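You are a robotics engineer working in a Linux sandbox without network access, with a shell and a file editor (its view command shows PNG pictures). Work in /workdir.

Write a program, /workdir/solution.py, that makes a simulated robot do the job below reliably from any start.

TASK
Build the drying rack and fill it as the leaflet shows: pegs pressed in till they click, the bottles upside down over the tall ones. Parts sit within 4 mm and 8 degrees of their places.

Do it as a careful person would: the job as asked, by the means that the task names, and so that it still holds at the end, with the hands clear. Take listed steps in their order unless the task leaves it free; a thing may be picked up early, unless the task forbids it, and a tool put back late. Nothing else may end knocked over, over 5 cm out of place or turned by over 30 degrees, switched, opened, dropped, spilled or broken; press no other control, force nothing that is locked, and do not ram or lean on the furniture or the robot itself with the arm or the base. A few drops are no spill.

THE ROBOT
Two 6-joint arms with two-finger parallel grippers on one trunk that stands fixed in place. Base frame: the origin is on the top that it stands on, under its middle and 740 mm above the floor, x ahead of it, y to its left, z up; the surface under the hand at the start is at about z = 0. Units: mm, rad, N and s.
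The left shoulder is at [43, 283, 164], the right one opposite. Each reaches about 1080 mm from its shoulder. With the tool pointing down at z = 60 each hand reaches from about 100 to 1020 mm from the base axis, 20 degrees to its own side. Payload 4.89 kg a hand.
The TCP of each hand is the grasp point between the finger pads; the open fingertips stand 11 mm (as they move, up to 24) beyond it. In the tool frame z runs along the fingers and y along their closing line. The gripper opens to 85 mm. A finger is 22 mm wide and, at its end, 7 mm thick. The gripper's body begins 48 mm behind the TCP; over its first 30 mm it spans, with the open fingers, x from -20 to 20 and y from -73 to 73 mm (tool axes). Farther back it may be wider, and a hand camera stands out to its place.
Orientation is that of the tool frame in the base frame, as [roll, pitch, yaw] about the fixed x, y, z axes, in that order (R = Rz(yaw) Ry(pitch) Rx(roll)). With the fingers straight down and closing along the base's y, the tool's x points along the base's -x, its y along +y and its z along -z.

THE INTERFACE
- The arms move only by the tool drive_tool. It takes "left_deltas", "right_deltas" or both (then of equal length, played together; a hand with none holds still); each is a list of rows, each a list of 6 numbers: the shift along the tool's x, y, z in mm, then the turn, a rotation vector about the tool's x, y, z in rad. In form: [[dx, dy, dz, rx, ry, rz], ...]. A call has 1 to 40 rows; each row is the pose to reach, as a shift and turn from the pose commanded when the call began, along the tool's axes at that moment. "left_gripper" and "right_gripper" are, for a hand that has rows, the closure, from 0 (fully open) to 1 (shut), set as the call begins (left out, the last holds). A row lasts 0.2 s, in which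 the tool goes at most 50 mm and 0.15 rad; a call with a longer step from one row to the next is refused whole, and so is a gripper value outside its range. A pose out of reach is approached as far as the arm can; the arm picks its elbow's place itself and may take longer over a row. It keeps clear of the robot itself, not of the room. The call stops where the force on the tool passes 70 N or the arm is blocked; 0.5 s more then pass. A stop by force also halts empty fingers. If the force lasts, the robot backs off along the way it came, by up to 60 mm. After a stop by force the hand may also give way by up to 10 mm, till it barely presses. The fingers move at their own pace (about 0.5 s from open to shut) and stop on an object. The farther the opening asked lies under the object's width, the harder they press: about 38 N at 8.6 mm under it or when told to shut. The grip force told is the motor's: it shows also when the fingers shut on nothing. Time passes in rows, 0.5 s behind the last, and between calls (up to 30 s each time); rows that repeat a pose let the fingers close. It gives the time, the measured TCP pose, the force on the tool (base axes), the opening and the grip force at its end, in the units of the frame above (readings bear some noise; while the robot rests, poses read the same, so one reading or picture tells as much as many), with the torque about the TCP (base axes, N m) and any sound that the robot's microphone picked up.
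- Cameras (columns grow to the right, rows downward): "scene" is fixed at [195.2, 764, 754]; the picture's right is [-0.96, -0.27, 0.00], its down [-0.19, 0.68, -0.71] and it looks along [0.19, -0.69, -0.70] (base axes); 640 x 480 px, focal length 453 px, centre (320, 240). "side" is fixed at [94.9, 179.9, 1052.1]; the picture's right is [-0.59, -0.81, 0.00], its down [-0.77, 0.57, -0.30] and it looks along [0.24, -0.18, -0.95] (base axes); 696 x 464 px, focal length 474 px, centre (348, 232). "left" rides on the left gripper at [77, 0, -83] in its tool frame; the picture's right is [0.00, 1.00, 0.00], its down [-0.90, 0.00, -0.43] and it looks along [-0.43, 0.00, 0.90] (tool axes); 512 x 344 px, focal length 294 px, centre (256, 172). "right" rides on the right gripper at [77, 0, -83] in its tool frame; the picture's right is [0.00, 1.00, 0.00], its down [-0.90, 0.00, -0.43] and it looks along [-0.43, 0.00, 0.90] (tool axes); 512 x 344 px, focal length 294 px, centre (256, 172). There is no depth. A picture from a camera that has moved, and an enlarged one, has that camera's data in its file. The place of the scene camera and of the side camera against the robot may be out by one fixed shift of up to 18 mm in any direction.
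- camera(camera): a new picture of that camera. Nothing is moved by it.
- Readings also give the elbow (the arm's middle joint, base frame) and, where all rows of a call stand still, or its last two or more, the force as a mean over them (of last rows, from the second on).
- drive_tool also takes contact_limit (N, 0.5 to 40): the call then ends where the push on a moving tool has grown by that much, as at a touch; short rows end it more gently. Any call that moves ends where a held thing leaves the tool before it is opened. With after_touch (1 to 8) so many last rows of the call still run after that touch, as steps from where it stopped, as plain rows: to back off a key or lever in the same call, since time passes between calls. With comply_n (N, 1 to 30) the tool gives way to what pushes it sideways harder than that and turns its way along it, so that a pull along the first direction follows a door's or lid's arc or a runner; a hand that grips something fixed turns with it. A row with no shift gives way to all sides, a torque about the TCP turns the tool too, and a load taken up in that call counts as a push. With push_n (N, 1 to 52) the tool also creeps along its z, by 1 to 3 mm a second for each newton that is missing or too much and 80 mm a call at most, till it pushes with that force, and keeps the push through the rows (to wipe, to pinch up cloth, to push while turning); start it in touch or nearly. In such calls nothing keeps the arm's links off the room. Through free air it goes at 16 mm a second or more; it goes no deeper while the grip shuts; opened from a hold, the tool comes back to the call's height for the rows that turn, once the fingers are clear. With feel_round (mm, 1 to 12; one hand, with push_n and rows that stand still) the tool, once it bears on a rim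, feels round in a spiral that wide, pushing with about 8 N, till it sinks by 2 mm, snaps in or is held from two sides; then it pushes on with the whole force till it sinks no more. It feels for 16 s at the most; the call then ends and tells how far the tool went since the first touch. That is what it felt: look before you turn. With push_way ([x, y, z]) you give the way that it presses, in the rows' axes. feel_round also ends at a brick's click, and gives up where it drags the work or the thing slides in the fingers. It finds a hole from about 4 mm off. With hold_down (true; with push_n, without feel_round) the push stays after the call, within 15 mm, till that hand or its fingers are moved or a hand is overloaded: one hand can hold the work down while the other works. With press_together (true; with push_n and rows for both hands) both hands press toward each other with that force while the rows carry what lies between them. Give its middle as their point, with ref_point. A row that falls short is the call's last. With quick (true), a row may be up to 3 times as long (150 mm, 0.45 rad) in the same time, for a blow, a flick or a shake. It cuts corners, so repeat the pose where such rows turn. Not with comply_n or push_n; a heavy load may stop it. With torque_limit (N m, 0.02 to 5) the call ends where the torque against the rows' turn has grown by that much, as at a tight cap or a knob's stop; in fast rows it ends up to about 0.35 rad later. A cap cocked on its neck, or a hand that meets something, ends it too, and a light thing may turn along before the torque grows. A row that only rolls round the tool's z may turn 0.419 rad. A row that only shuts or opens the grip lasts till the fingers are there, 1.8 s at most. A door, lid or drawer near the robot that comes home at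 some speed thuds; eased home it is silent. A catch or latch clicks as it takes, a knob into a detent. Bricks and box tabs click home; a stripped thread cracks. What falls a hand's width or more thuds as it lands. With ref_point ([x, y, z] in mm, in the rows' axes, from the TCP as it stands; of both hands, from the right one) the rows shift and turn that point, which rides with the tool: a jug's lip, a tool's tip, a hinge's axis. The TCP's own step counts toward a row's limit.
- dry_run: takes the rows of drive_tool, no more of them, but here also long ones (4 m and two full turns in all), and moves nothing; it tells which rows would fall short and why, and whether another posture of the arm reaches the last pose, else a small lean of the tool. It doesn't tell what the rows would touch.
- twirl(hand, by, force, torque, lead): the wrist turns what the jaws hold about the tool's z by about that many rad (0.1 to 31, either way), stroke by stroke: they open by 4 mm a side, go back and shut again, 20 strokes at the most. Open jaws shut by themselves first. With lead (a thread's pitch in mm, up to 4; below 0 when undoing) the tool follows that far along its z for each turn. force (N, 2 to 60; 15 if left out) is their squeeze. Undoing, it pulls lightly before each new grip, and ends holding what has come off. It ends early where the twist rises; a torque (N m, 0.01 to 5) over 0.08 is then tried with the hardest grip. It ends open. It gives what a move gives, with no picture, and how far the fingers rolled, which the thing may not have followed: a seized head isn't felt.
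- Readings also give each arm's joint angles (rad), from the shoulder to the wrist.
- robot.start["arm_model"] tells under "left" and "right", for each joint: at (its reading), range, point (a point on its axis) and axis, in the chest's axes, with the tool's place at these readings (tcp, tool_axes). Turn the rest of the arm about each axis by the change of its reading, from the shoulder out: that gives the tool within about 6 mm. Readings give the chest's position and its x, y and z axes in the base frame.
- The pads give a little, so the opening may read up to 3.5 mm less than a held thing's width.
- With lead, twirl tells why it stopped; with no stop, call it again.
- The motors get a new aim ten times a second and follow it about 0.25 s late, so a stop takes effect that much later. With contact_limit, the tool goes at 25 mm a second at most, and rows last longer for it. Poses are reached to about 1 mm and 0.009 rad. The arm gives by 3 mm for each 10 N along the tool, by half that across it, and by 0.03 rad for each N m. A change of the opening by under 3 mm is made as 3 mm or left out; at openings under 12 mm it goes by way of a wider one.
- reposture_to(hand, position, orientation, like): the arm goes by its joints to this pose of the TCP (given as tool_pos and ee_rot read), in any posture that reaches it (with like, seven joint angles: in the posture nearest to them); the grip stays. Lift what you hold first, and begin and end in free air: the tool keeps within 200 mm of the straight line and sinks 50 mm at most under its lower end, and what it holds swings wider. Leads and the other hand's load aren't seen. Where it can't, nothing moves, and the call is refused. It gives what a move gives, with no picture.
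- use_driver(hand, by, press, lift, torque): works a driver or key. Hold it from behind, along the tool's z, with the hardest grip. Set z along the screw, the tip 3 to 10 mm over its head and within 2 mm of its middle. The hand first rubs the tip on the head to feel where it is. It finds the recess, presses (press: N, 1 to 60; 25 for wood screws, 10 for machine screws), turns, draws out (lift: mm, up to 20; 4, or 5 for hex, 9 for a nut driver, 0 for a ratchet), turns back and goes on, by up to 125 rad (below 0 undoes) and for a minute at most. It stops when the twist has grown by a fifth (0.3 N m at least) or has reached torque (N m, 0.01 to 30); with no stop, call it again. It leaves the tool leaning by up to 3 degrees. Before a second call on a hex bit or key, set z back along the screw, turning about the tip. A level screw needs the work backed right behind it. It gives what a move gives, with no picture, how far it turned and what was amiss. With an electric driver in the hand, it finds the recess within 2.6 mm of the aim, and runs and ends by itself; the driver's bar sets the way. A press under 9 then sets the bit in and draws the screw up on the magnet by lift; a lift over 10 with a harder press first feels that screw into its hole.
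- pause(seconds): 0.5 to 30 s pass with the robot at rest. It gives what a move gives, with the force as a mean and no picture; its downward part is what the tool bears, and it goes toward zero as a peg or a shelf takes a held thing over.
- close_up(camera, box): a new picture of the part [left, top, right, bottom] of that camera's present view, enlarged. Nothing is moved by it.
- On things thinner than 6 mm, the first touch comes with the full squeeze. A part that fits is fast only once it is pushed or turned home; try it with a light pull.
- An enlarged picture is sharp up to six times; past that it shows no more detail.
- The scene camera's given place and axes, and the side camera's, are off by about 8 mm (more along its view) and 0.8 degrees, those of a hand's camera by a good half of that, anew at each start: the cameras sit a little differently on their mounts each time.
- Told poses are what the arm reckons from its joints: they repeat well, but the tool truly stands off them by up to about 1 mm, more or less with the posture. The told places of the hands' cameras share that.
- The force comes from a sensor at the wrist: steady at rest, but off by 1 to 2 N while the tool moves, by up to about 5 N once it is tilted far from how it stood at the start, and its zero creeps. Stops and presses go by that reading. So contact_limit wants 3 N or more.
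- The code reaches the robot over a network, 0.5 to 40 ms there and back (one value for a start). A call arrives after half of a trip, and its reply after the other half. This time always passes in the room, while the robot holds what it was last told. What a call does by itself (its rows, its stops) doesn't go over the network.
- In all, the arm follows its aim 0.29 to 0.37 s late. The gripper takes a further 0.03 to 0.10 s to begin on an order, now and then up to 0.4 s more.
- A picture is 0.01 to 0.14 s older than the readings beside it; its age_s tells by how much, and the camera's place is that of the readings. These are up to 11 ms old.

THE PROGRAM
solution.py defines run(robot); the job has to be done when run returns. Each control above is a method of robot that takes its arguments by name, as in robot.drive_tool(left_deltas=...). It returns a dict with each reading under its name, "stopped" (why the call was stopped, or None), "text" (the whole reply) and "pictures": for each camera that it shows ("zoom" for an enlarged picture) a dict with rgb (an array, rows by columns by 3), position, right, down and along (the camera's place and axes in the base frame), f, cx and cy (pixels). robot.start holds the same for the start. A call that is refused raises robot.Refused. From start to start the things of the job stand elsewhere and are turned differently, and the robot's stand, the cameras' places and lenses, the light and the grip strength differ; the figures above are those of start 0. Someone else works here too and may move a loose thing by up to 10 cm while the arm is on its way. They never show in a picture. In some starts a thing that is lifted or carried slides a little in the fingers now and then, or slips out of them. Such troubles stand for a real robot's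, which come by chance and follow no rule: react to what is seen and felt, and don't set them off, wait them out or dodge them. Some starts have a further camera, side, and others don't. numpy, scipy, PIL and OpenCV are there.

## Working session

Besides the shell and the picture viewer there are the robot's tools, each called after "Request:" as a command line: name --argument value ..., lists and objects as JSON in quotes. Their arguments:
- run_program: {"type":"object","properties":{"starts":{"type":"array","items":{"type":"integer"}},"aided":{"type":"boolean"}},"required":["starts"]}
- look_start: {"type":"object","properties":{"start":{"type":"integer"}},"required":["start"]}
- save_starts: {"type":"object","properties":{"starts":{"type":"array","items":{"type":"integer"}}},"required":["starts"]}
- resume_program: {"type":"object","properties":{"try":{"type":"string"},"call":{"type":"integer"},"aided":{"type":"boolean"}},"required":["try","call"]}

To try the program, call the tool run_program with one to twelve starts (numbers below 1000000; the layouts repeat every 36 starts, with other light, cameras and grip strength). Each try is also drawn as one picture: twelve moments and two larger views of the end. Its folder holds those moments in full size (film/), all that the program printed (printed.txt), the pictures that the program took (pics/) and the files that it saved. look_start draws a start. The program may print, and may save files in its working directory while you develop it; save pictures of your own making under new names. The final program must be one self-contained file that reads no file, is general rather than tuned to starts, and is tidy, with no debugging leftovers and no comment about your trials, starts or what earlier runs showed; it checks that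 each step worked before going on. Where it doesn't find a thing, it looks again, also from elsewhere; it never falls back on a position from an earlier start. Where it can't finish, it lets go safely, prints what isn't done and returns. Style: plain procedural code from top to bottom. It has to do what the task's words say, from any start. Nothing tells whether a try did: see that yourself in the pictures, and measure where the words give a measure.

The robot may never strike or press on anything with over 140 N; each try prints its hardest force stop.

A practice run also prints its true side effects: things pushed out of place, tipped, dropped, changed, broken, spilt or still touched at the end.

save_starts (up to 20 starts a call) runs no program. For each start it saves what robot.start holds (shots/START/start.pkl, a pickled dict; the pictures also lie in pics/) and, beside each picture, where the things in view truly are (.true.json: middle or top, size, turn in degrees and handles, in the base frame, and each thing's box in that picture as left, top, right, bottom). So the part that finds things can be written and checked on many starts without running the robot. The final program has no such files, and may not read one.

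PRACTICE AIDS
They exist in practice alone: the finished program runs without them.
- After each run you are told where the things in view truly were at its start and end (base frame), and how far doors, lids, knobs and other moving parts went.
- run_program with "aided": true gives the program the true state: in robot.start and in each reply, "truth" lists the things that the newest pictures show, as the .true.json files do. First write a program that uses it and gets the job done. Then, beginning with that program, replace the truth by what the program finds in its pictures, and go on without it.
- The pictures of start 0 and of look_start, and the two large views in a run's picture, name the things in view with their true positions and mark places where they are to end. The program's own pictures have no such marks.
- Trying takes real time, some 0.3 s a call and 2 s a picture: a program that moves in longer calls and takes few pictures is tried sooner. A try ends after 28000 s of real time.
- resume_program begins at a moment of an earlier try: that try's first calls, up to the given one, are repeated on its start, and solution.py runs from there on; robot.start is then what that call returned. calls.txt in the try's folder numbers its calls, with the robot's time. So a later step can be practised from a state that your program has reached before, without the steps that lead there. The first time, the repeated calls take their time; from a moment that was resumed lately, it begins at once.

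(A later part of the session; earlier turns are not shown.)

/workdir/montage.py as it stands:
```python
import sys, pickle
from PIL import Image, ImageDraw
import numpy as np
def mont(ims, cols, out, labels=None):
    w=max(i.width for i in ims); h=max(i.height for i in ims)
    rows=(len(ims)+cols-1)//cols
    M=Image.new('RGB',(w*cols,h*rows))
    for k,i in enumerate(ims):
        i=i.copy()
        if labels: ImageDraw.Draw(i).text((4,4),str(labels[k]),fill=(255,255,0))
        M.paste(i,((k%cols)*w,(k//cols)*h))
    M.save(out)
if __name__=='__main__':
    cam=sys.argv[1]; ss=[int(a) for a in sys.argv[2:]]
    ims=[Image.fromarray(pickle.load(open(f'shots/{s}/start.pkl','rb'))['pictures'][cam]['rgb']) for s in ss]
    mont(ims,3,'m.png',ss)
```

View /workdir/m.png

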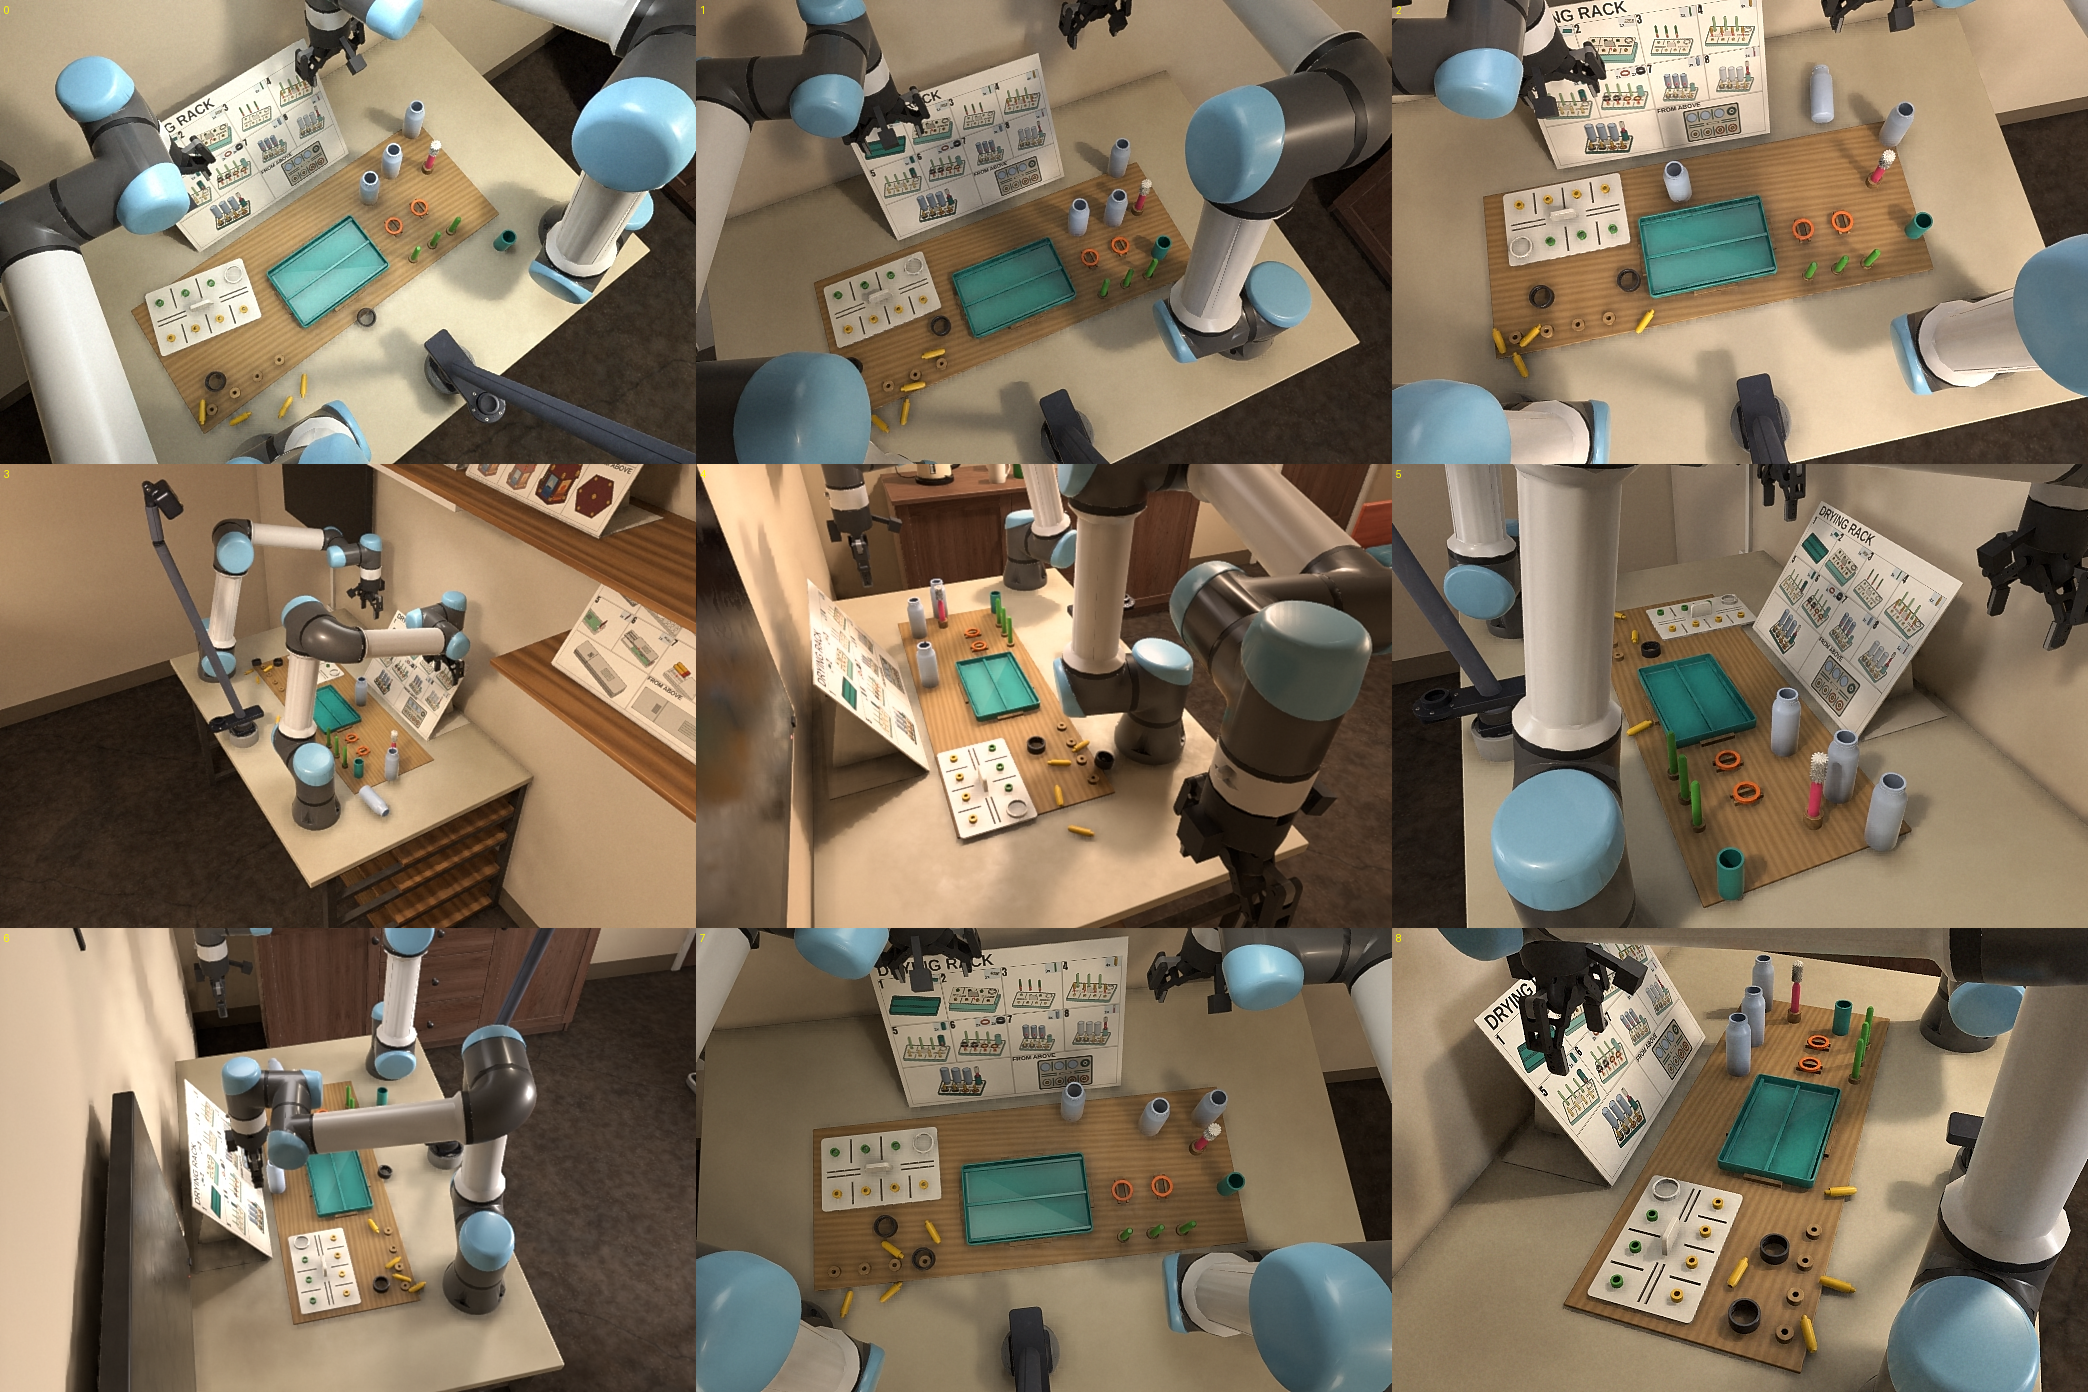

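```bash
cd /workdir; cat > truth.py <<'E'
import json,pickle
def truth(s):
    th={}
    for c in ['scene','side','left','right']:
        for t in json.load(open(f'shots/{s}/pics/000_{c}.true.json'))['things']:
            th[(t['name'],tuple(t['centre']))]=t
    return list(th.values())
if __name__=='__main__':
    names=['white peg deck','small blue bottle','black collar','orange seal','teal brush holder','pink neck brush','tall green peg','short yellow peg']
    for n in names:
        print(n)
        for s in range(36):
            print(' ',s,' | '.join('%4d %4d %3d y%4d t%3d'%(*t['centre'],t['yaw'],t['tilt']) for t in truth(s) if t['name']==n), set(tuple(t['size']) for t in truth(s) if t['name']==n) if s<3 else '')
E
python3 truth.py
```

```text
white peg deck
  0  419  346  24 y-104 t  0 {(223.0, 143.0, 36.0)}
  1  410  250  24 y -90 t  0 {(223.0, 143.0, 36.0)}
  2  427  279  24 y  90 t  0 {(223.0, 143.0, 36.0)}
  3  410  250  24 y -90 t  0 
  4  428  426  24 y  90 t  0 
  5  439  277  24 y   0 t  0 
  6  410  300  24 y -90 t  0 
  7  360  250  24 y -90 t  0 
  8  410  250  24 y -90 t  0 
  9  410  350  24 y -90 t  0 
  10  410  150  24 y -90 t  0 
  11  410  250  24 y -90 t  0 
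  12  410  350  24 y -90 t  0 
  13  410  350  24 y -90 t  0 
  14  410  250  24 y -90 t  0 
  15  410  250  24 y -90 t  0 
  16  410  250  24 y -90 t  0 
  17  428  379  24 y -89 t  0 
  18  410  300  24 y -90 t  0 
  19  410  250  24 y -90 t  0 
  20  410  250  24 y -90 t  0 
  21  410  250  24 y -90 t  0 
  22  410  250  24 y -90 t  0 
  23  410  400  24 y -90 t  0 
  24  410  250  24 y -90 t  0 
  25  410  250  24 y -90 t  0 
  26  410  350  24 y -90 t  0 
  27  360  250  24 y -90 t  0 
  28  410  250  24 y -90 t  0 
  29  410  250  24 y -90 t  0 
  30  410  250  24 y -90 t  0 
  31  410  250  24 y -90 t  0 
  32  410  300  24 y -90 t  0 
  33  410  350  24 y -90 t  0 
  34  410  350  24 y -90 t  0 
  35  410  250  24 y -90 t  0 
small blue bottle
  0  408  -98  62 y  25 t  0 |  431 -179  62 y-141 t  0 |  485 -287  62 y-132 t  0 {(44.0, 44.0, 112.0)}
  1  396 -206  62 y  90 t  0 |  384 -292  62 y 176 t  0 |  500 -360  62 y -74 t  0 {(44.0, 44.0, 112.0)}
  2  436   60  62 y -95 t  0 |  581 -252  21 y-102 t 91 |  467 -363  62 y-172 t  0 {(44.0, 44.0, 112.0)}
  3  446  -44  62 y 144 t  0 |  337 -414  62 y -76 t  0 |  225 -491  21 y-175 t 91 
  4  467   61  62 y-142 t  0 |  377 -267  62 y-175 t  0 |  455 -175  62 y  57 t  0 
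  5  414 -200  62 y-104 t  0 |  443 -321  62 y-169 t  0 |  453 -417  62 y 120 t  0 
  6  486   21  62 y  96 t  0 |  385 -228  62 y-174 t  0 |  423 -437  21 y-171 t 91 
  7  434 -126  62 y  50 t  0 |  388 -272  62 y 125 t  0 |  392 -377  62 y  77 t  0 
  8  439 -157  62 y  45 t  0 |  440 -254  62 y-126 t  0 |  456 -378  62 y  37 t  0 
  9  472    2  62 y-102 t  0 |  438 -299  62 y 101 t  0 |  249 -395  21 y  -4 t 91 
  10  481 -141  62 y   6 t  0 |  332 -590  21 y  -5 t 90 |  460 -509  62 y 150 t  0 
  11  390 -201  62 y 174 t  0 |  405 -490  21 y-173 t 91 |  440 -399  62 y -49 t  0 
  12  470  101  62 y 175 t  0 |  437 -174  62 y-135 t  0 |  468 -301  62 y 173 t  0 
  13  460   22  62 y  88 t  0 |  438 -162  62 y 163 t  0 |  575 -262  21 y -88 t 90 
  14  489 -210  62 y  92 t  0 |  460 -275  62 y -90 t  0 |  499 -484  21 y-176 t 91 
  15  438  -87  62 y 106 t  0 |  339 -416  62 y  -4 t  0 |  394 -249  62 y  20 t  0 
  16  459  -17  62 y -96 t  0 |  389 -278  62 y-163 t  0 |  468 -275  62 y 110 t  0 
  17  489 -100  62 y  13 t  0 |  323 -312  62 y  29 t  0 |  545 -391  21 y  12 t 90 
  18  478   31  62 y  -3 t  0 |  385 -200  62 y 112 t  0 |  348 -428  21 y 176 t 91 
  19  472 -117  62 y -20 t  0 |  323 -332  62 y-179 t  0 |  389 -302  62 y-171 t  0 
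  20  474  -80  62 y  55 t  0 |  553 -506  21 y 176 t 91 |  382 -276  62 y  26 t  0 
  21  449  -37  62 y-179 t  0 |  373 -412  62 y -87 t  0 |  462 -402  62 y-143 t  0 
  22  440 -146  62 y -65 t  0 |  120 -161  21 y  82 t 91 |  395 -266  62 y -82 t  0 
  23  414  -53  62 y  29 t  0 |  399 -150  62 y  24 t  0 |  478 -230  62 y -52 t  0 
  24  451 -223  62 y -92 t  0 |  483 -496  21 y 174 t 91 |  473 -353  62 y 160 t  0 
  25  471  -30  62 y 104 t  0 |  402 -301  62 y -66 t  0 |  341 -407  62 y-178 t  0 
  26  479  186  62 y -14 t  0 |  579 -165  21 y  84 t 91 |  414 -172  62 y-154 t  0 
  27  436   61  62 y-109 t  0 |  306 -481  21 y 170 t 90 |  512 -389  21 y -83 t 91 
  28  404 -193  62 y 139 t  0 |  358 -414  62 y  88 t  0 |  319 -488  21 y   1 t 90 
  29  450  -24  62 y   3 t  0 |  429 -251  62 y   5 t  0 |  501 -304  62 y-156 t  0 
  30  439   43  62 y-140 t  0 |  470 -394  62 y -60 t  0 |  327 -496  21 y 175 t 91 
  31  477 -117  62 y -81 t  0 |  576 -294  21 y  83 t 91 |  552 -489  21 y  51 t 91 
  32  417 -160  62 y-153 t  0 |  460 -225  62 y -90 t  0 |  572 -327  21 y -98 t 91 
  33  450   31  62 y-178 t  0 |  448 -156  62 y -29 t  0 |  351 -390  21 y -10 t 91 
  34  452    8  62 y-120 t  0 |  502 -250  62 y  41 t  0 |  376 -170  62 y  86 t  0 
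  35  468   25  62 y  46 t  0 |  375 -248  62 y 163 t  0 |  497 -414  62 y  30 t  0 
black collar
  0  267  405  15 y  81 t  0 |  187   74  13 y  50 t 14 {(40.0, 38.0, 18.0)}
  1  288  344  15 y 142 t  0 |  299  152  15 y-145 t  0 {(40.0, 38.0, 18.0)}
  2  287  337  15 y  28 t  0 |  285  180  15 y -92 t  0 {(40.0, 38.0, 18.0)}
  3  289  339  15 y  36 t  0 |  215  384  14 y 160 t 17 
  4  182  451  13 y-102 t 11 |  299  365  15 y-100 t  0 
  5  165  292   9 y -57 t  0 |  292  170  15 y-176 t  0 
  6  281  375  15 y-173 t  0 |  185   30  13 y 143 t 12 
  7  247  243  15 y -80 t  0 |  180  177  15 y   2 t  0 
  8  278  333  15 y  59 t  0 |  269  223  15 y  87 t  0 
  9  257  375  15 y  86 t  0 |  201  175  15 y   4 t  0 
  10  165  187   9 y 122 t  0 |  287  110  15 y -90 t  0 
  11  179  305  12 y 164 t 10 |  274  138  15 y -44 t  0 
  12  298  346  15 y -96 t  0 |  275  276  15 y 100 t  0 
  13  291  343  15 y  75 t  0 |  208  222  15 y -96 t  0 
  14  179  365  12 y -58 t 10 |  190  112  14 y-129 t 15 
  15  168  363   9 y  34 t  0 |  275  137  15 y-130 t  0 
  16  287  365  15 y  67 t  0 |  191   59  14 y -39 t 17 
  17  299  455  15 y 169 t  0 |  191  214  14 y   4 t 17 
  18  298  364  15 y-171 t  0 |  296  220  15 y-135 t  0 
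  19  163  272   9 y  92 t  0 |  186  386  12 y -84 t 10 
  20  256  315  15 y -59 t  0 |  202   69  15 y 172 t  0 
  21  287  310  15 y -90 t  0 |  199   42  15 y -98 t  0 
  22  254  276  15 y   5 t  0 |  204  115  15 y 153 t  0 
  23  220  380  15 y  79 t  0 |  219  294  15 y 100 t  0 
  24  270  292  15 y -74 t  0 |  188  190  14 y  88 t 14 
  25  288  335  15 y-150 t  0 |  189   83  14 y -82 t 15 
  26  281  398  15 y 171 t  0 |  186  116  13 y -35 t 13 
  27  126  228  12 y 162 t  9 |  162   82  15 y -89 t  0 
  28  177  232  12 y 176 t  9 |  198   86  15 y -72 t  0 
  29  285  336  15 y 134 t  0 |  283  151  15 y -47 t  0 
  30  267  369  15 y  64 t  0 |  269  181  15 y-169 t  0 
  31  287  310  15 y -90 t  0 |  278  154  15 y  -3 t  0 
  32  169  338   9 y -14 t  0 |  185  102  13 y  19 t 12 
  33  285  449  15 y  87 t  0 |  190  207  14 y 144 t 15 
  34  191  387  14 y -32 t 17 |  287  310  15 y -90 t  0 
  35  273  272  15 y   1 t  0 |  272  153  15 y-144 t  0 
orange seal
  0  315 -100  17 y -90 t  0 |  315 -175  17 y -90 t  0 {(40.0, 38.0, 6.0)}
  1  315 -200  17 y -90 t  0 |  315 -275  17 y -90 t  0 {(40.0, 38.0, 6.0)}
  2  315 -150  17 y -90 t  0 |  315 -225  17 y -90 t  0 {(40.0, 38.0, 6.0)}
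  3  315 -200  17 y -90 t  0 |  315 -275  17 y -90 t  0 
  4  315  -50  17 y -90 t  0 |  315 -125  17 y -90 t  0 
  5  315 -200  17 y -90 t  0 |  315 -275  17 y -90 t  0 
  6  315 -150  17 y -90 t  0 |  315 -225  17 y -90 t  0 
  7  265 -200  17 y -90 t  0 |  265 -275  17 y -90 t  0 
  8  315 -200  17 y -90 t  0 |  315 -275  17 y -90 t  0 
  9  315 -100  17 y -90 t  0 |  315 -175  17 y -90 t  0 
  10  315 -300  17 y -90 t  0 |  315 -375  17 y -90 t  0 
  11  315 -200  17 y -90 t  0 |  315 -275  17 y -90 t  0 
  12  315 -100  17 y -90 t  0 |  315 -175  17 y -90 t  0 
  13  315 -100  17 y -90 t  0 |  315 -175  17 y -90 t  0 
  14  315 -200  17 y -90 t  0 |  315 -275  17 y -90 t  0 
  15  315 -200  17 y -90 t  0 |  315 -275  17 y -90 t  0 
  16  315 -200  17 y -90 t  0 |  315 -275  17 y -90 t  0 
  17  315 -100  17 y -90 t  0 |  315 -175  17 y -90 t  0 
  18  315 -150  17 y -90 t  0 |  315 -225  17 y -90 t  0 
  19  315 -200  17 y -90 t  0 |  315 -275  17 y -90 t  0 
  20  315 -200  17 y -90 t  0 |  315 -275  17 y -90 t  0 
  21  315 -200  17 y -90 t  0 |  315 -275  17 y -90 t  0 
  22  315 -200  17 y -90 t  0 |  315 -275  17 y -90 t  0 
  23  315  -50  17 y -90 t  0 |  315 -125  17 y -90 t  0 
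  24  315 -200  17 y -90 t  0 |  315 -275  17 y -90 t  0 
  25  315 -200  17 y -90 t  0 |  315 -275  17 y -90 t  0 
  26  315 -100  17 y -90 t  0 |  315 -175  17 y -90 t  0 
  27  265 -200  17 y -90 t  0 |  265 -275  17 y -90 t  0 
  28  315 -200  17 y -90 t  0 |  315 -275  17 y -90 t  0 
  29  315 -200  17 y -90 t  0 |  315 -275  17 y -90 t  0 
  30  315 -200  17 y -90 t  0 |  315 -275  17 y -90 t  0 
  31  315 -200  17 y -90 t  0 |  315 -275  17 y -90 t  0 
  32  315 -150  17 y -90 t  0 |  315 -225  17 y -90 t  0 
  33  315 -100  17 y -90 t  0 |  315 -175  17 y -90 t  0 
  34  315 -100  17 y -90 t  0 |  315 -175  17 y -90 t  0 
  35  315 -200  17 y -90 t  0 |  315 -275  17 y -90 t  0 
teal brush holder
  0  138 -273  31 y 107 t  0 {(33.0, 33.0, 62.0)}
  1  267 -347  37 y   2 t  0 {(33.0, 33.0, 62.0)}
  2  273 -353  37 y-172 t  0 {(33.0, 33.0, 62.0)}
  3  248 -357  37 y 140 t  0 
  4  214 -237  37 y  89 t  0 
  5  235 -411  37 y  85 t  0 
  6  126 -244  31 y -91 t  0 
  7  250 -396  37 y 151 t  0 
  8  284 -340  37 y  38 t  0 
  9  146 -271  16 y -97 t 90 
  10  276 -434  37 y -80 t  0 
  11  295 -367  37 y -76 t  0 
  12  255 -275  37 y-104 t  0 
  13  105 -284  31 y 141 t  0 
  14  298 -414  37 y -50 t  0 
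  15  171 -261  31 y -73 t  0 
  16  229 -376  37 y  59 t  0 
  17   61 -215  31 y -89 t  0 
  18  169 -243  31 y  34 t  0 
  19   73 -306  31 y-134 t  0 
  20  269 -332  37 y  -2 t  0 
  21  
  22  142 -266  16 y  78 t 91 
  23  277 -239  37 y -21 t  0 
  24  144 -278  16 y  86 t 90 
  25  155 -264  31 y 110 t  0 
  26  314 -303  37 y -70 t  0 
  27  192 -366  37 y  60 t  0 
  28  280 -343  37 y 152 t  0 
  29  260 -377  37 y  80 t  0 
  30  315 -355  37 y -90 t  0 
  31  232 -402  37 y-103 t  0 
  32  150 -230  31 y -25 t  0 
  33  309 -300  37 y 141 t  0 
  34   52 -211  31 y-173 t  0 
  35  282 -371  37 y 104 t  0 
pink neck brush
  0  382 -255  70 y -90 t  0 {(22.0, 22.0, 128.0)}
  1  382 -355  70 y -90 t  0 {(22.0, 22.0, 128.0)}
  2  382 -305  70 y -90 t  0 {(22.0, 22.0, 128.0)}
  3  382 -355  70 y -90 t  0 
  4  382 -205  70 y -90 t  0 
  5  382 -355  70 y -90 t  0 
  6  382 -305  70 y -90 t  0 
  7  332 -355  70 y -90 t  0 
  8  382 -355  70 y -90 t  0 
  9  382 -255  70 y -90 t  0 
  10  382 -455  70 y -90 t  0 
  11  382 -355  70 y -90 t  0 
  12  382 -255  70 y -90 t  0 
  13  382 -255  70 y -90 t  0 
  14  382 -355  70 y -90 t  0 
  15  382 -355  70 y -90 t  0 
  16  382 -355  70 y -90 t  0 
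  17  382 -255  70 y -90 t  0 
  18  382 -305  70 y -90 t  0 
  19  382 -355  70 y -90 t  0 
  20  382 -355  70 y -90 t  0 
  21  382 -355  70 y -90 t  0 
  22  382 -355  70 y -90 t  0 
  23  382 -205  70 y -90 t  0 
  24  382 -355  70 y -90 t  0 
  25  382 -355  70 y -90 t  0 
  26  382 -255  70 y -90 t  0 
  27  332 -355  70 y -90 t  0 
  28  382 -355  70 y -90 t  0 
  29  382 -355  70 y -90 t  0 
  30  382 -355  70 y -90 t  0 
  31  382 -355  70 y -90 t  0 
  32  382 -305  70 y -90 t  0 
  33  382 -255  70 y -90 t  0 
  34  382 -255  70 y -90 t  0 
  35  382 -355  70 y -90 t  0 
tall green peg
  0  230  -90  51 y -90 t  0 |  230 -145  51 y -90 t  0 |  230 -200  51 y -90 t  0 {(13.0, 13.0, 86.0)}
  1  230 -190  51 y -90 t  0 |  230 -245  51 y -90 t  0 |  230 -300  51 y -90 t  0 {(13.0, 13.0, 86.0)}
  2  230 -140  51 y -90 t  0 |  230 -195  51 y -90 t  0 |  230 -250  51 y -90 t  0 {(13.0, 13.0, 86.0)}
  3  230 -190  51 y -90 t  0 |  230 -245  51 y -90 t  0 |  230 -300  51 y -90 t  0 
  4  230  -40  51 y -90 t  0 |  230  -95  51 y -90 t  0 |  230 -150  51 y -90 t  0 
  5  230 -190  51 y -90 t  0 |  230 -245  51 y -90 t  0 |  230 -300  51 y -90 t  0 
  6  230 -140  51 y -90 t  0 |  230 -195  51 y -90 t  0 |  230 -250  51 y -90 t  0 
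  7  180 -190  51 y -90 t  0 |  180 -245  51 y -90 t  0 |  180 -300  51 y -90 t  0 
  8  230 -190  51 y -90 t  0 |  230 -245  51 y -90 t  0 |  230 -300  51 y -90 t  0 
  9  230  -90  51 y -90 t  0 |  230 -145  51 y -90 t  0 |  230 -200  51 y -90 t  0 
  10  230 -290  51 y -90 t  0 |  230 -345  51 y -90 t  0 |  230 -400  51 y -90 t  0 
  11  230 -190  51 y -90 t  0 |  230 -245  51 y -90 t  0 |  230 -300  51 y -90 t  0 
  12  230  -90  51 y -90 t  0 |  230 -145  51 y -90 t  0 |  230 -200  51 y -90 t  0 
  13  230  -90  51 y -90 t  0 |  230 -145  51 y -90 t  0 |  230 -200  51 y -90 t  0 
  14  230 -190  51 y -90 t  0 |  230 -245  51 y -90 t  0 |  230 -300  51 y -90 t  0 
  15  230 -190  51 y -90 t  0 |  230 -245  51 y -90 t  0 |  230 -300  51 y -90 t  0 
  16  230 -190  51 y -90 t  0 |  230 -245  51 y -90 t  0 |  230 -300  51 y -90 t  0 
  17  230  -90  51 y -90 t  0 |  230 -145  51 y -90 t  0 |  230 -200  51 y -90 t  0 
  18  230 -140  51 y -90 t  0 |  230 -195  51 y -90 t  0 |  230 -250  51 y -90 t  0 
  19  230 -190  51 y -90 t  0 |  230 -245  51 y -90 t  0 |  230 -300  51 y -90 t  0 
  20  230 -190  51 y -90 t  0 |  230 -245  51 y -90 t  0 |  230 -300  51 y -90 t  0 
  21  230 -190  51 y -90 t  0 |  230 -245  51 y -90 t  0 |  230 -300  51 y -90 t  0 
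  22  230 -190  51 y -90 t  0 |  230 -245  51 y -90 t  0 |  230 -300  51 y -90 t  0 
  23  230  -40  51 y -90 t  0 |  230  -95  51 y -90 t  0 |  230 -150  51 y -90 t  0 
  24  230 -190  51 y -90 t  0 |  230 -245  51 y -90 t  0 |  230 -300  51 y -90 t  0 
  25  230 -190  51 y -90 t  0 |  230 -245  51 y -90 t  0 |  230 -300  51 y -90 t  0 
  26  230  -90  51 y -90 t  0 |  230 -145  51 y -90 t  0 |  230 -200  51 y -90 t  0 
  27  180 -190  51 y -90 t  0 |  180 -245  51 y -90 t  0 |  180 -300  51 y -90 t  0 
  28  230 -190  51 y -90 t  0 |  230 -245  51 y -90 t  0 |  230 -300  51 y -90 t  0 
  29  230 -190  51 y -90 t  0 |  230 -245  51 y -90 t  0 |  230 -300  51 y -90 t  0 
  30  230 -190  51 y -90 t  0 |  230 -245  51 y -90 t  0 |  230 -300  51 y -90 t  0 
  31  230 -190  51 y -90 t  0 |  230 -245  51 y -90 t  0 |  230 -300  51 y -90 t  0 
  32  230 -140  51 y -90 t  0 |  230 -195  51 y -90 t  0 |  230 -250  51 y -90 t  0 
  33  230  -90  51 y -90 t  0 |  230 -145  51 y -90 t  0 |  230 -200  51 y -90 t  0 
  34  230  -90  51 y -90 t  0 |  230 -145  51 y -90 t  0 |  230 -200  51 y -90 t  0 
  35  230 -190  51 y -90 t  0 |  230 -245  51 y -90 t  0 |  230 -300  51 y -90 t  0 
short yellow peg
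  0  140  319   6 y-157 t 91 |  232  458  12 y  54 t 91 |  177  404   6 y  82 t 91 {(13.0, 13.0, 48.0)}
  1  205  241  12 y-101 t 91 |  167  270   6 y 153 t 91 |  165  321   6 y  30 t 91 {(13.0, 13.0, 48.0)}
  2  177  388   8 y 111 t 95 |  223  363  12 y  40 t 91 |  225  419  12 y -75 t 91 {(13.0, 13.0, 48.0)}
  3  167  348   6 y  14 t 91 |  174  281   6 y  71 t 91 |  237  321  12 y-152 t 91 
  4  304  507  12 y  -9 t 91 |  212  398  12 y -72 t 91 |  272  428  12 y  71 t 91 
  5  275  236  12 y 161 t 91 |  172  366   6 y  79 t 91 |  262  347  12 y  38 t 91 
  6  236  320  12 y -60 t 91 |  196  399  12 y 107 t 91 |  228  367  12 y  61 t 91 
  7  116  321   6 y -21 t 91 |  129  240   6 y-145 t 91 |  203  233  12 y  50 t 91 
  8  305  272  12 y  -5 t 91 |  177  250   9 y 132 t 80 |  197  331  12 y  30 t 91 
  9  167  382   6 y-102 t 91 |  203  361  12 y -62 t 91 |  278  452  12 y -63 t 91 
  10  241  220  12 y -85 t 91 |  300  174  12 y -61 t 91 |  168  265   6 y  86 t 91 
  11  203  259  12 y-110 t 91 |  289  254  12 y-174 t 91 |  166  256   6 y -71 t 91 
  12  163  388   6 y  -3 t 91 |  263  464  12 y -51 t 91 |  195  353  12 y 130 t 91 
  13  253  428  12 y -40 t 91 |  161  371   6 y  57 t 91 |  281  408  12 y  96 t 91 
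  14  256  317  12 y-103 t 91 |  291  275  12 y  19 t 91 |  197  235  12 y-139 t 91 
  15  305  276  12 y-137 t 91 |  251  255  12 y-172 t 91 |  167  251   6 y  75 t 91 
  16  286  283  12 y-179 t 91 |  248  303  12 y 160 t 91 |  167  306   6 y  76 t 91 
  17  232  461  12 y -69 t 91 |  178  358   8 y-118 t 96 |  211  365  12 y  11 t 91 
  18  164  358   6 y -30 t 91 |  303  289  12 y-123 t 91 |  177  287   8 y  52 t 95 
  19  254  371  12 y -82 t 91 |  296  327  12 y  46 t 91 |  291  372  12 y   4 t 91 
  20  287  257  12 y-177 t 91 |  178  263   6 y-105 t 91 |  162  314   6 y -18 t 91 
  21  283  367  12 y  14 t 91 |  193  245  12 y 179 t110 |  165  295   6 y 130 t 91 |  206  410   6 y 103 t 91 
  22  169  291   6 y 103 t 91 |  301  238  12 y  38 t 91 |  167  347   6 y-166 t 91 
  23  172  558   6 y -70 t 91 |  277  429  12 y 126 t 91 |  299  507  12 y 120 t 91 
  24  177  295   8 y -43 t 95 |  246  235  12 y-142 t 91 |  277  356  12 y -56 t 91 
  25  185  343   6 y-101 t 91 |  168  279   6 y -50 t 91 |  276  280  12 y-128 t 91 
  26  238  472  12 y  75 t 91 |  298  463  12 y -74 t 91 |  213  360  12 y  60 t 91 
  27  224  367  12 y-175 t 91 |  131  283  10 y 122 t101 |  147  321  12 y  36 t 91 
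  28  260  292  12 y -90 t 91 |  200  369  12 y-135 t 91 |  270  361  12 y-147 t 91 
  29  157  269   6 y  18 t 91 |  240  352  12 y 107 t 91 |  129  299   6 y-131 t 91 
  30  255  251  12 y -99 t 91 |  208  343  12 y  -8 t 91 |  167  286   6 y-114 t 91 
  31  163  303   6 y  48 t 91 |  263  349  12 y -97 t 91 |  165  250   6 y  20 t 91 
  32  297  421  12 y 136 t 91 |  206  292  12 y 111 t 91 |  248  308  12 y  45 t 91 
  33  169  463   6 y 135 t 91 |  186  346   6 y -92 t 91 |  183  384  10 y 138 t 78 
  34  243  397  12 y 100 t 91 |  294  352  12 y-158 t 91 |  251  443  12 y -74 t 91 
  35  259  321  12 y -80 t 91 |  213  299  12 y 148 t 91 |  255  358  12 y  54 t 91 
```

```bash
cd /workdir; python3 montage.py scene 0 1 2 3 4 5 6 7 8 9 10 11
```

```text
(no output)
```

View /workdir/m.png

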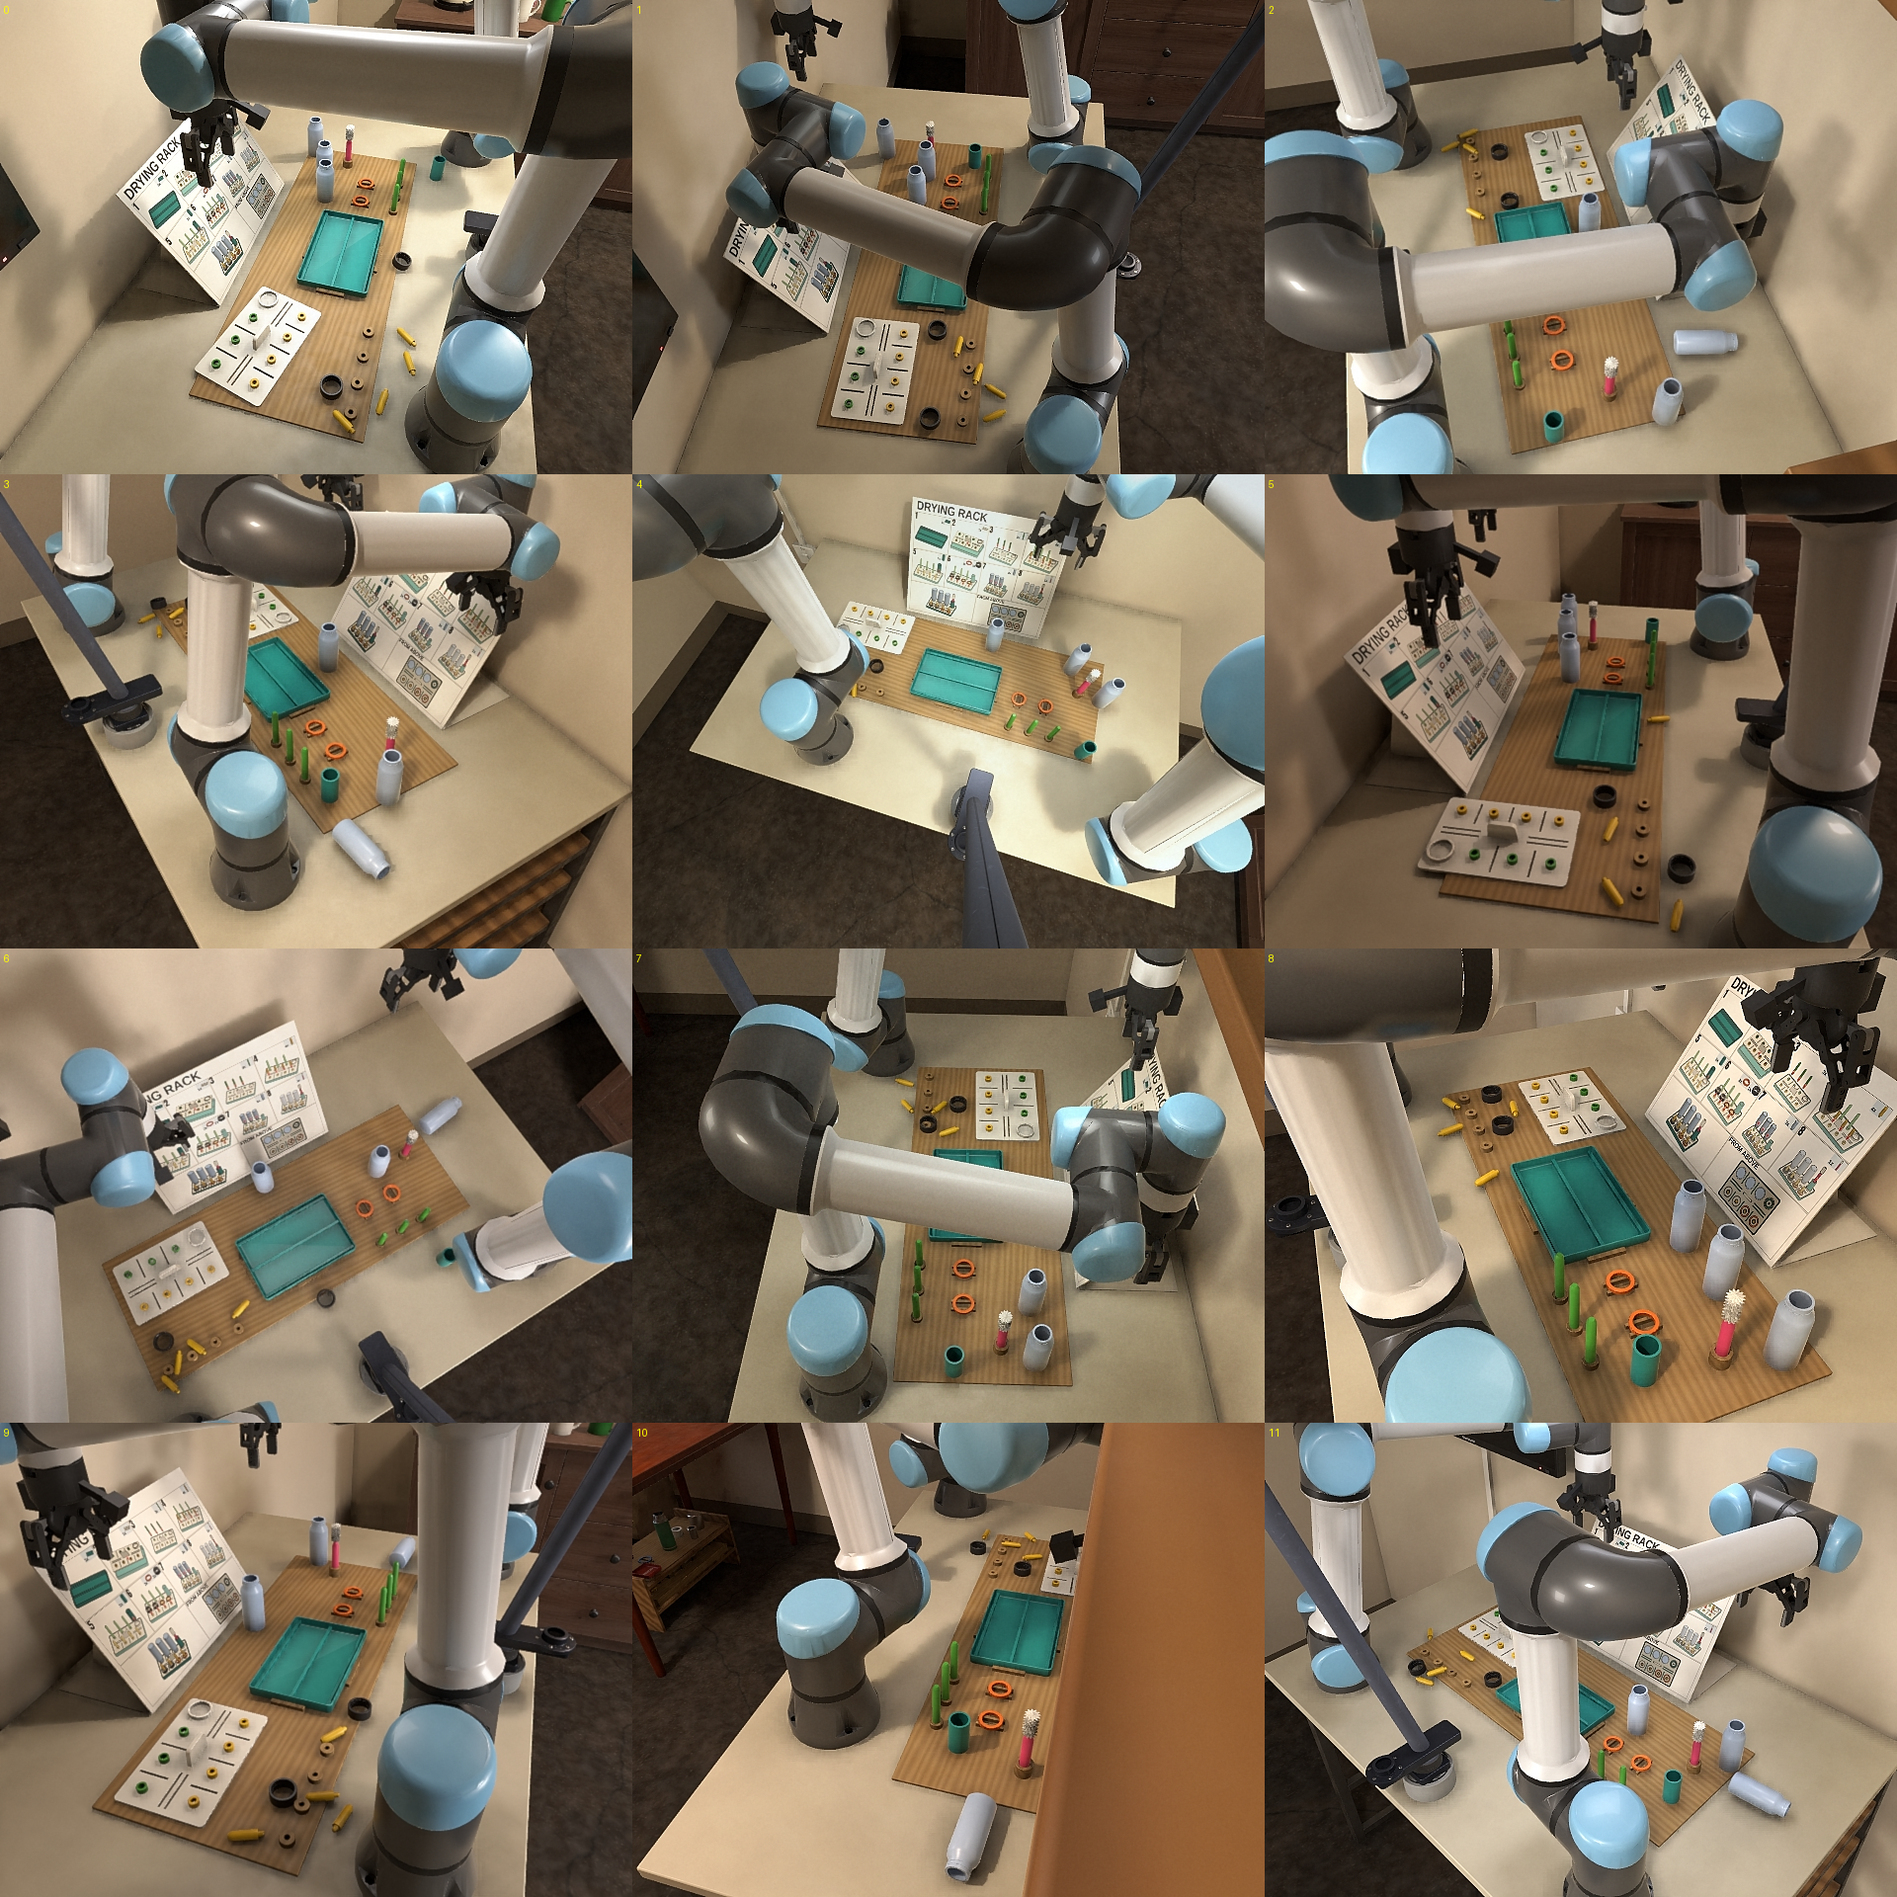

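```bash
cd /workdir; cat > solution.py <<'E'
import numpy as np
from scipy.spatial.transform import Rotation as Ro
from PIL import Image
def run(robot):
    r=robot.start
    def pose(h): return np.array(r[h+'_tool_pos']), Ro.from_euler('xyz',r[h+'_ee_rot']).as_matrix()
    def go(h,p,R):
        nonlocal r
        p0,R0=pose(h)
        d=R0.T@(np.array(p)-p0); w=Ro.from_matrix(R0.T@R).as_rotvec()
        n=int(max(np.linalg.norm(d)/45,np.linalg.norm(w)/0.14))+1
        r=robot.drive_tool(**{h+'_deltas':[list(d*k/n)+list(w*k/n) for k in range(1,n+1)]})
        print(r['text'], list(r['pictures']))
    D=np.diag([-1.,1,-1])
    go('left',[450,420,330],D)
    go('right',[450,-420,330],D)
    for b in ([170,0,310,93],[300,0,440,93],[170,70,310,163],[300,70,440,163],[190,120,310,200],[300,115,420,195],[115,190,255,283],[250,215,410,322],[110,280,250,400],[400,130,570,330]):
        z=robot.close_up(camera='side',box=b)
        print(z['text'], {k:(v if k!='rgb' else v.shape) for k,v in z['pictures']['zoom'].items()})
E
```

```text
(no output)
```

Request:
run_program --starts '[7]'

```text
start 7: the program ran to its end; ended at 4 s after 12 calls; force stops 0; side effects: none; picture: runs/003_start7/film.png
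truly, at the start (base frame, mm): white peg deck middle [360.0, 250.0, 24.0], turned -90.0 degrees; small blue bottle middle [434.0, -126.0, 62.0], turned 50.0 degrees; small blue bottle middle [388.0, -272.0, 62.0], turned 125.0 degrees; small blue bottle middle [392.0, -377.0, 62.0], turned 77.0 degrees; black collar middle [247.0, 243.0, 15.0], turned -80.0 degrees; orange seal middle [265.0, -200.0, 17.0], turned -90.0 degrees; black collar middle [180.0, 177.0, 15.0], turned 2.0 degrees; orange seal middle [265.0, -275.0, 17.0], turned -90.0 degrees; teal brush holder middle [250.0, -396.0, 37.0], turned 151.0 degrees; pink neck brush middle [332.0, -355.0, 70.0], turned -90.0 degrees; tall green peg middle [180.0, -190.0, 51.0], turned -90.0 degrees; tall green peg middle [180.0, -245.0, 51.0], turned -90.0 degrees; tall green peg middle [180.0, -300.0, 51.0], turned -90.0 degrees; short yellow peg middle [116.0, 321.0, 6.0], turned -21.0 degrees; short yellow peg middle [129.0, 240.0, 6.0], turned -145.0 degrees; short yellow peg middle [203.0, 233.0, 12.0], turned 50.0 degrees
truly, at the end (base frame, mm): white peg deck middle [360.0, 250.0, 24.0], turned -90.0 degrees; small blue bottle middle [434.0, -126.0, 62.0], turned 50.0 degrees; small blue bottle middle [388.0, -272.0, 62.0], turned 125.0 degrees; small blue bottle middle [392.0, -377.0, 62.0], turned 77.0 degrees; black collar middle [247.0, 243.0, 15.0], turned -80.0 degrees; orange seal middle [265.0, -200.0, 17.0], turned -90.0 degrees; black collar middle [180.0, 177.0, 15.0], turned 2.0 degrees; orange seal middle [265.0, -275.0, 17.0], turned -90.0 degrees; teal brush holder middle [250.0, -396.0, 37.0], turned 151.0 degrees; pink neck brush middle [332.0, -355.0, 70.0], turned -90.0 degrees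; tall green peg middle [180.0, -190.0, 51.0], turned -90.0 degrees; tall green peg middle [180.0, -245.0, 51.0], turned -90.0 degrees; tall green peg middle [180.0, -300.0, 51.0], turned -90.0 degrees; short yellow peg middle [116.0, 321.0, 6.0], turned -21.0 degrees; short yellow peg middle [129.0, 240.0, 6.0], turned -145.0 degrees; short yellow peg middle [203.0, 233.0, 12.0], turned 50.0 degrees
': 2769.3, 'cx': 238.6, 'cy': 1153.4, 'age_s': 0.102, 'rgb': (464, 696, 3)}
4.97 times; it has an f, cx and cy of its own {'position': array([  65.7,  -31.2, 1043.3]), 'right': array([-0.1155, -0.9933,  0.    ]), 'down': array([-0.9573,  0.1113, -0.2669]), 'along': array([ 0.2652, -0.0308, -0.9637]), 'f': 2769.3, 'cx': 884.9, 'cy': 806.2, 'age_s': 0.085, 'rgb': (464, 696, 3)}
4.97 times; it has an f, cx and cy of its own {'position': array([  65.7,  -31.2, 1043.3]), 'right': array([-0.1155, -0.9933,  0.    ]), 'down': array([-0.9573,  0.1113, -0.2669]), 'along': array([ 0.2652, -0.0308, -0.9637]), 'f': 2769.3, 'cx': 238.6, 'cy': 806.2, 'age_s': 0.068, 'rgb': (464, 696, 3)}
5.80 times; it has an f, cx and cy of its own {'position': array([  65.7,  -31.2, 1043.3]), 'right': array([-0.1155, -0.9933,  0.    ]), 'down': array([-0.9573,  0.1113, -0.2669]), 'along': array([ 0.2652, -0.0308, -0.9637]), 'f': 3230.9, 'cx': 916.4, 'cy': 649.6, 'age_s': 0.108, 'rgb': (464, 696, 3)}
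5.80 times; it has an f, cx and cy of its own {'position': array([  65.7,  -31.2, 1043.3]), 'right': array([-0.1155, -0.9933,  0.    ]), 'down': array([-0.9573,  0.1113, -0.2669]), 'along': array([ 0.2652, -0.0308, -0.9637]), 'f': 3230.9, 'cx': 278.4, 'cy': 678.6, 'age_s': 0.081, 'rgb': (464, 696, 3)}
4.97 times; it has an f, cx and cy of its own {'position': array([  65.7,  -31.2, 1043.3]), 'right': array([-0.1155, -0.9933,  0.    ]), 'down': array([-0.9573,  0.1113, -0.2669]), 'along': array([ 0.2652, -0.0308, -0.9637]), 'f': 2769.3, 'cx': 1158.3, 'cy': 209.6, 'age_s': 0.064, 'rgb': (464, 696, 3)}
4.34 times; it has an f, cx and cy of its own {'position': array([  65.7,  -31.2, 1043.3]), 'right': array([-0.1155, -0.9933,  0.    ]), 'down': array([-0.9573,  0.1113, -0.2669]), 'along': array([ 0.2652, -0.0308, -0.9637]), 'f': 2415.6, 'cx': 426.1, 'cy': 73.7, 'age_s': 0.104, 'rgb': (464, 696, 3)}
3.87 times; it has an f, cx and cy of its own {'position': array([  65.7,  -31.2, 1043.3]), 'right': array([-0.1155, -0.9933,  0.    ]), 'down': array([-0.9573,  0.1113, -0.2669]), 'along': array([ 0.2652, -0.0308, -0.9637]), 'f': 2153.9, 'cx': 997.6, 'cy': -185.6, 'age_s': 0.077, 'rgb': (464, 696, 3)}
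2.32 times; it has an f, cx and cy of its own {'position': array([  65.7,  -31.2, 1043.3]), 'right': array([-0.1155, -0.9933,  0.    ]), 'down': array([-0.9573,  0.1113, -0.2669]), 'along': array([ 0.2652, -0.0308, -0.9637]), 'f': 1292.4, 'cx': 30.2, 'cy': 236.6, 'age_s': 0.117, 'rgb': (464, 696, 3)}
```

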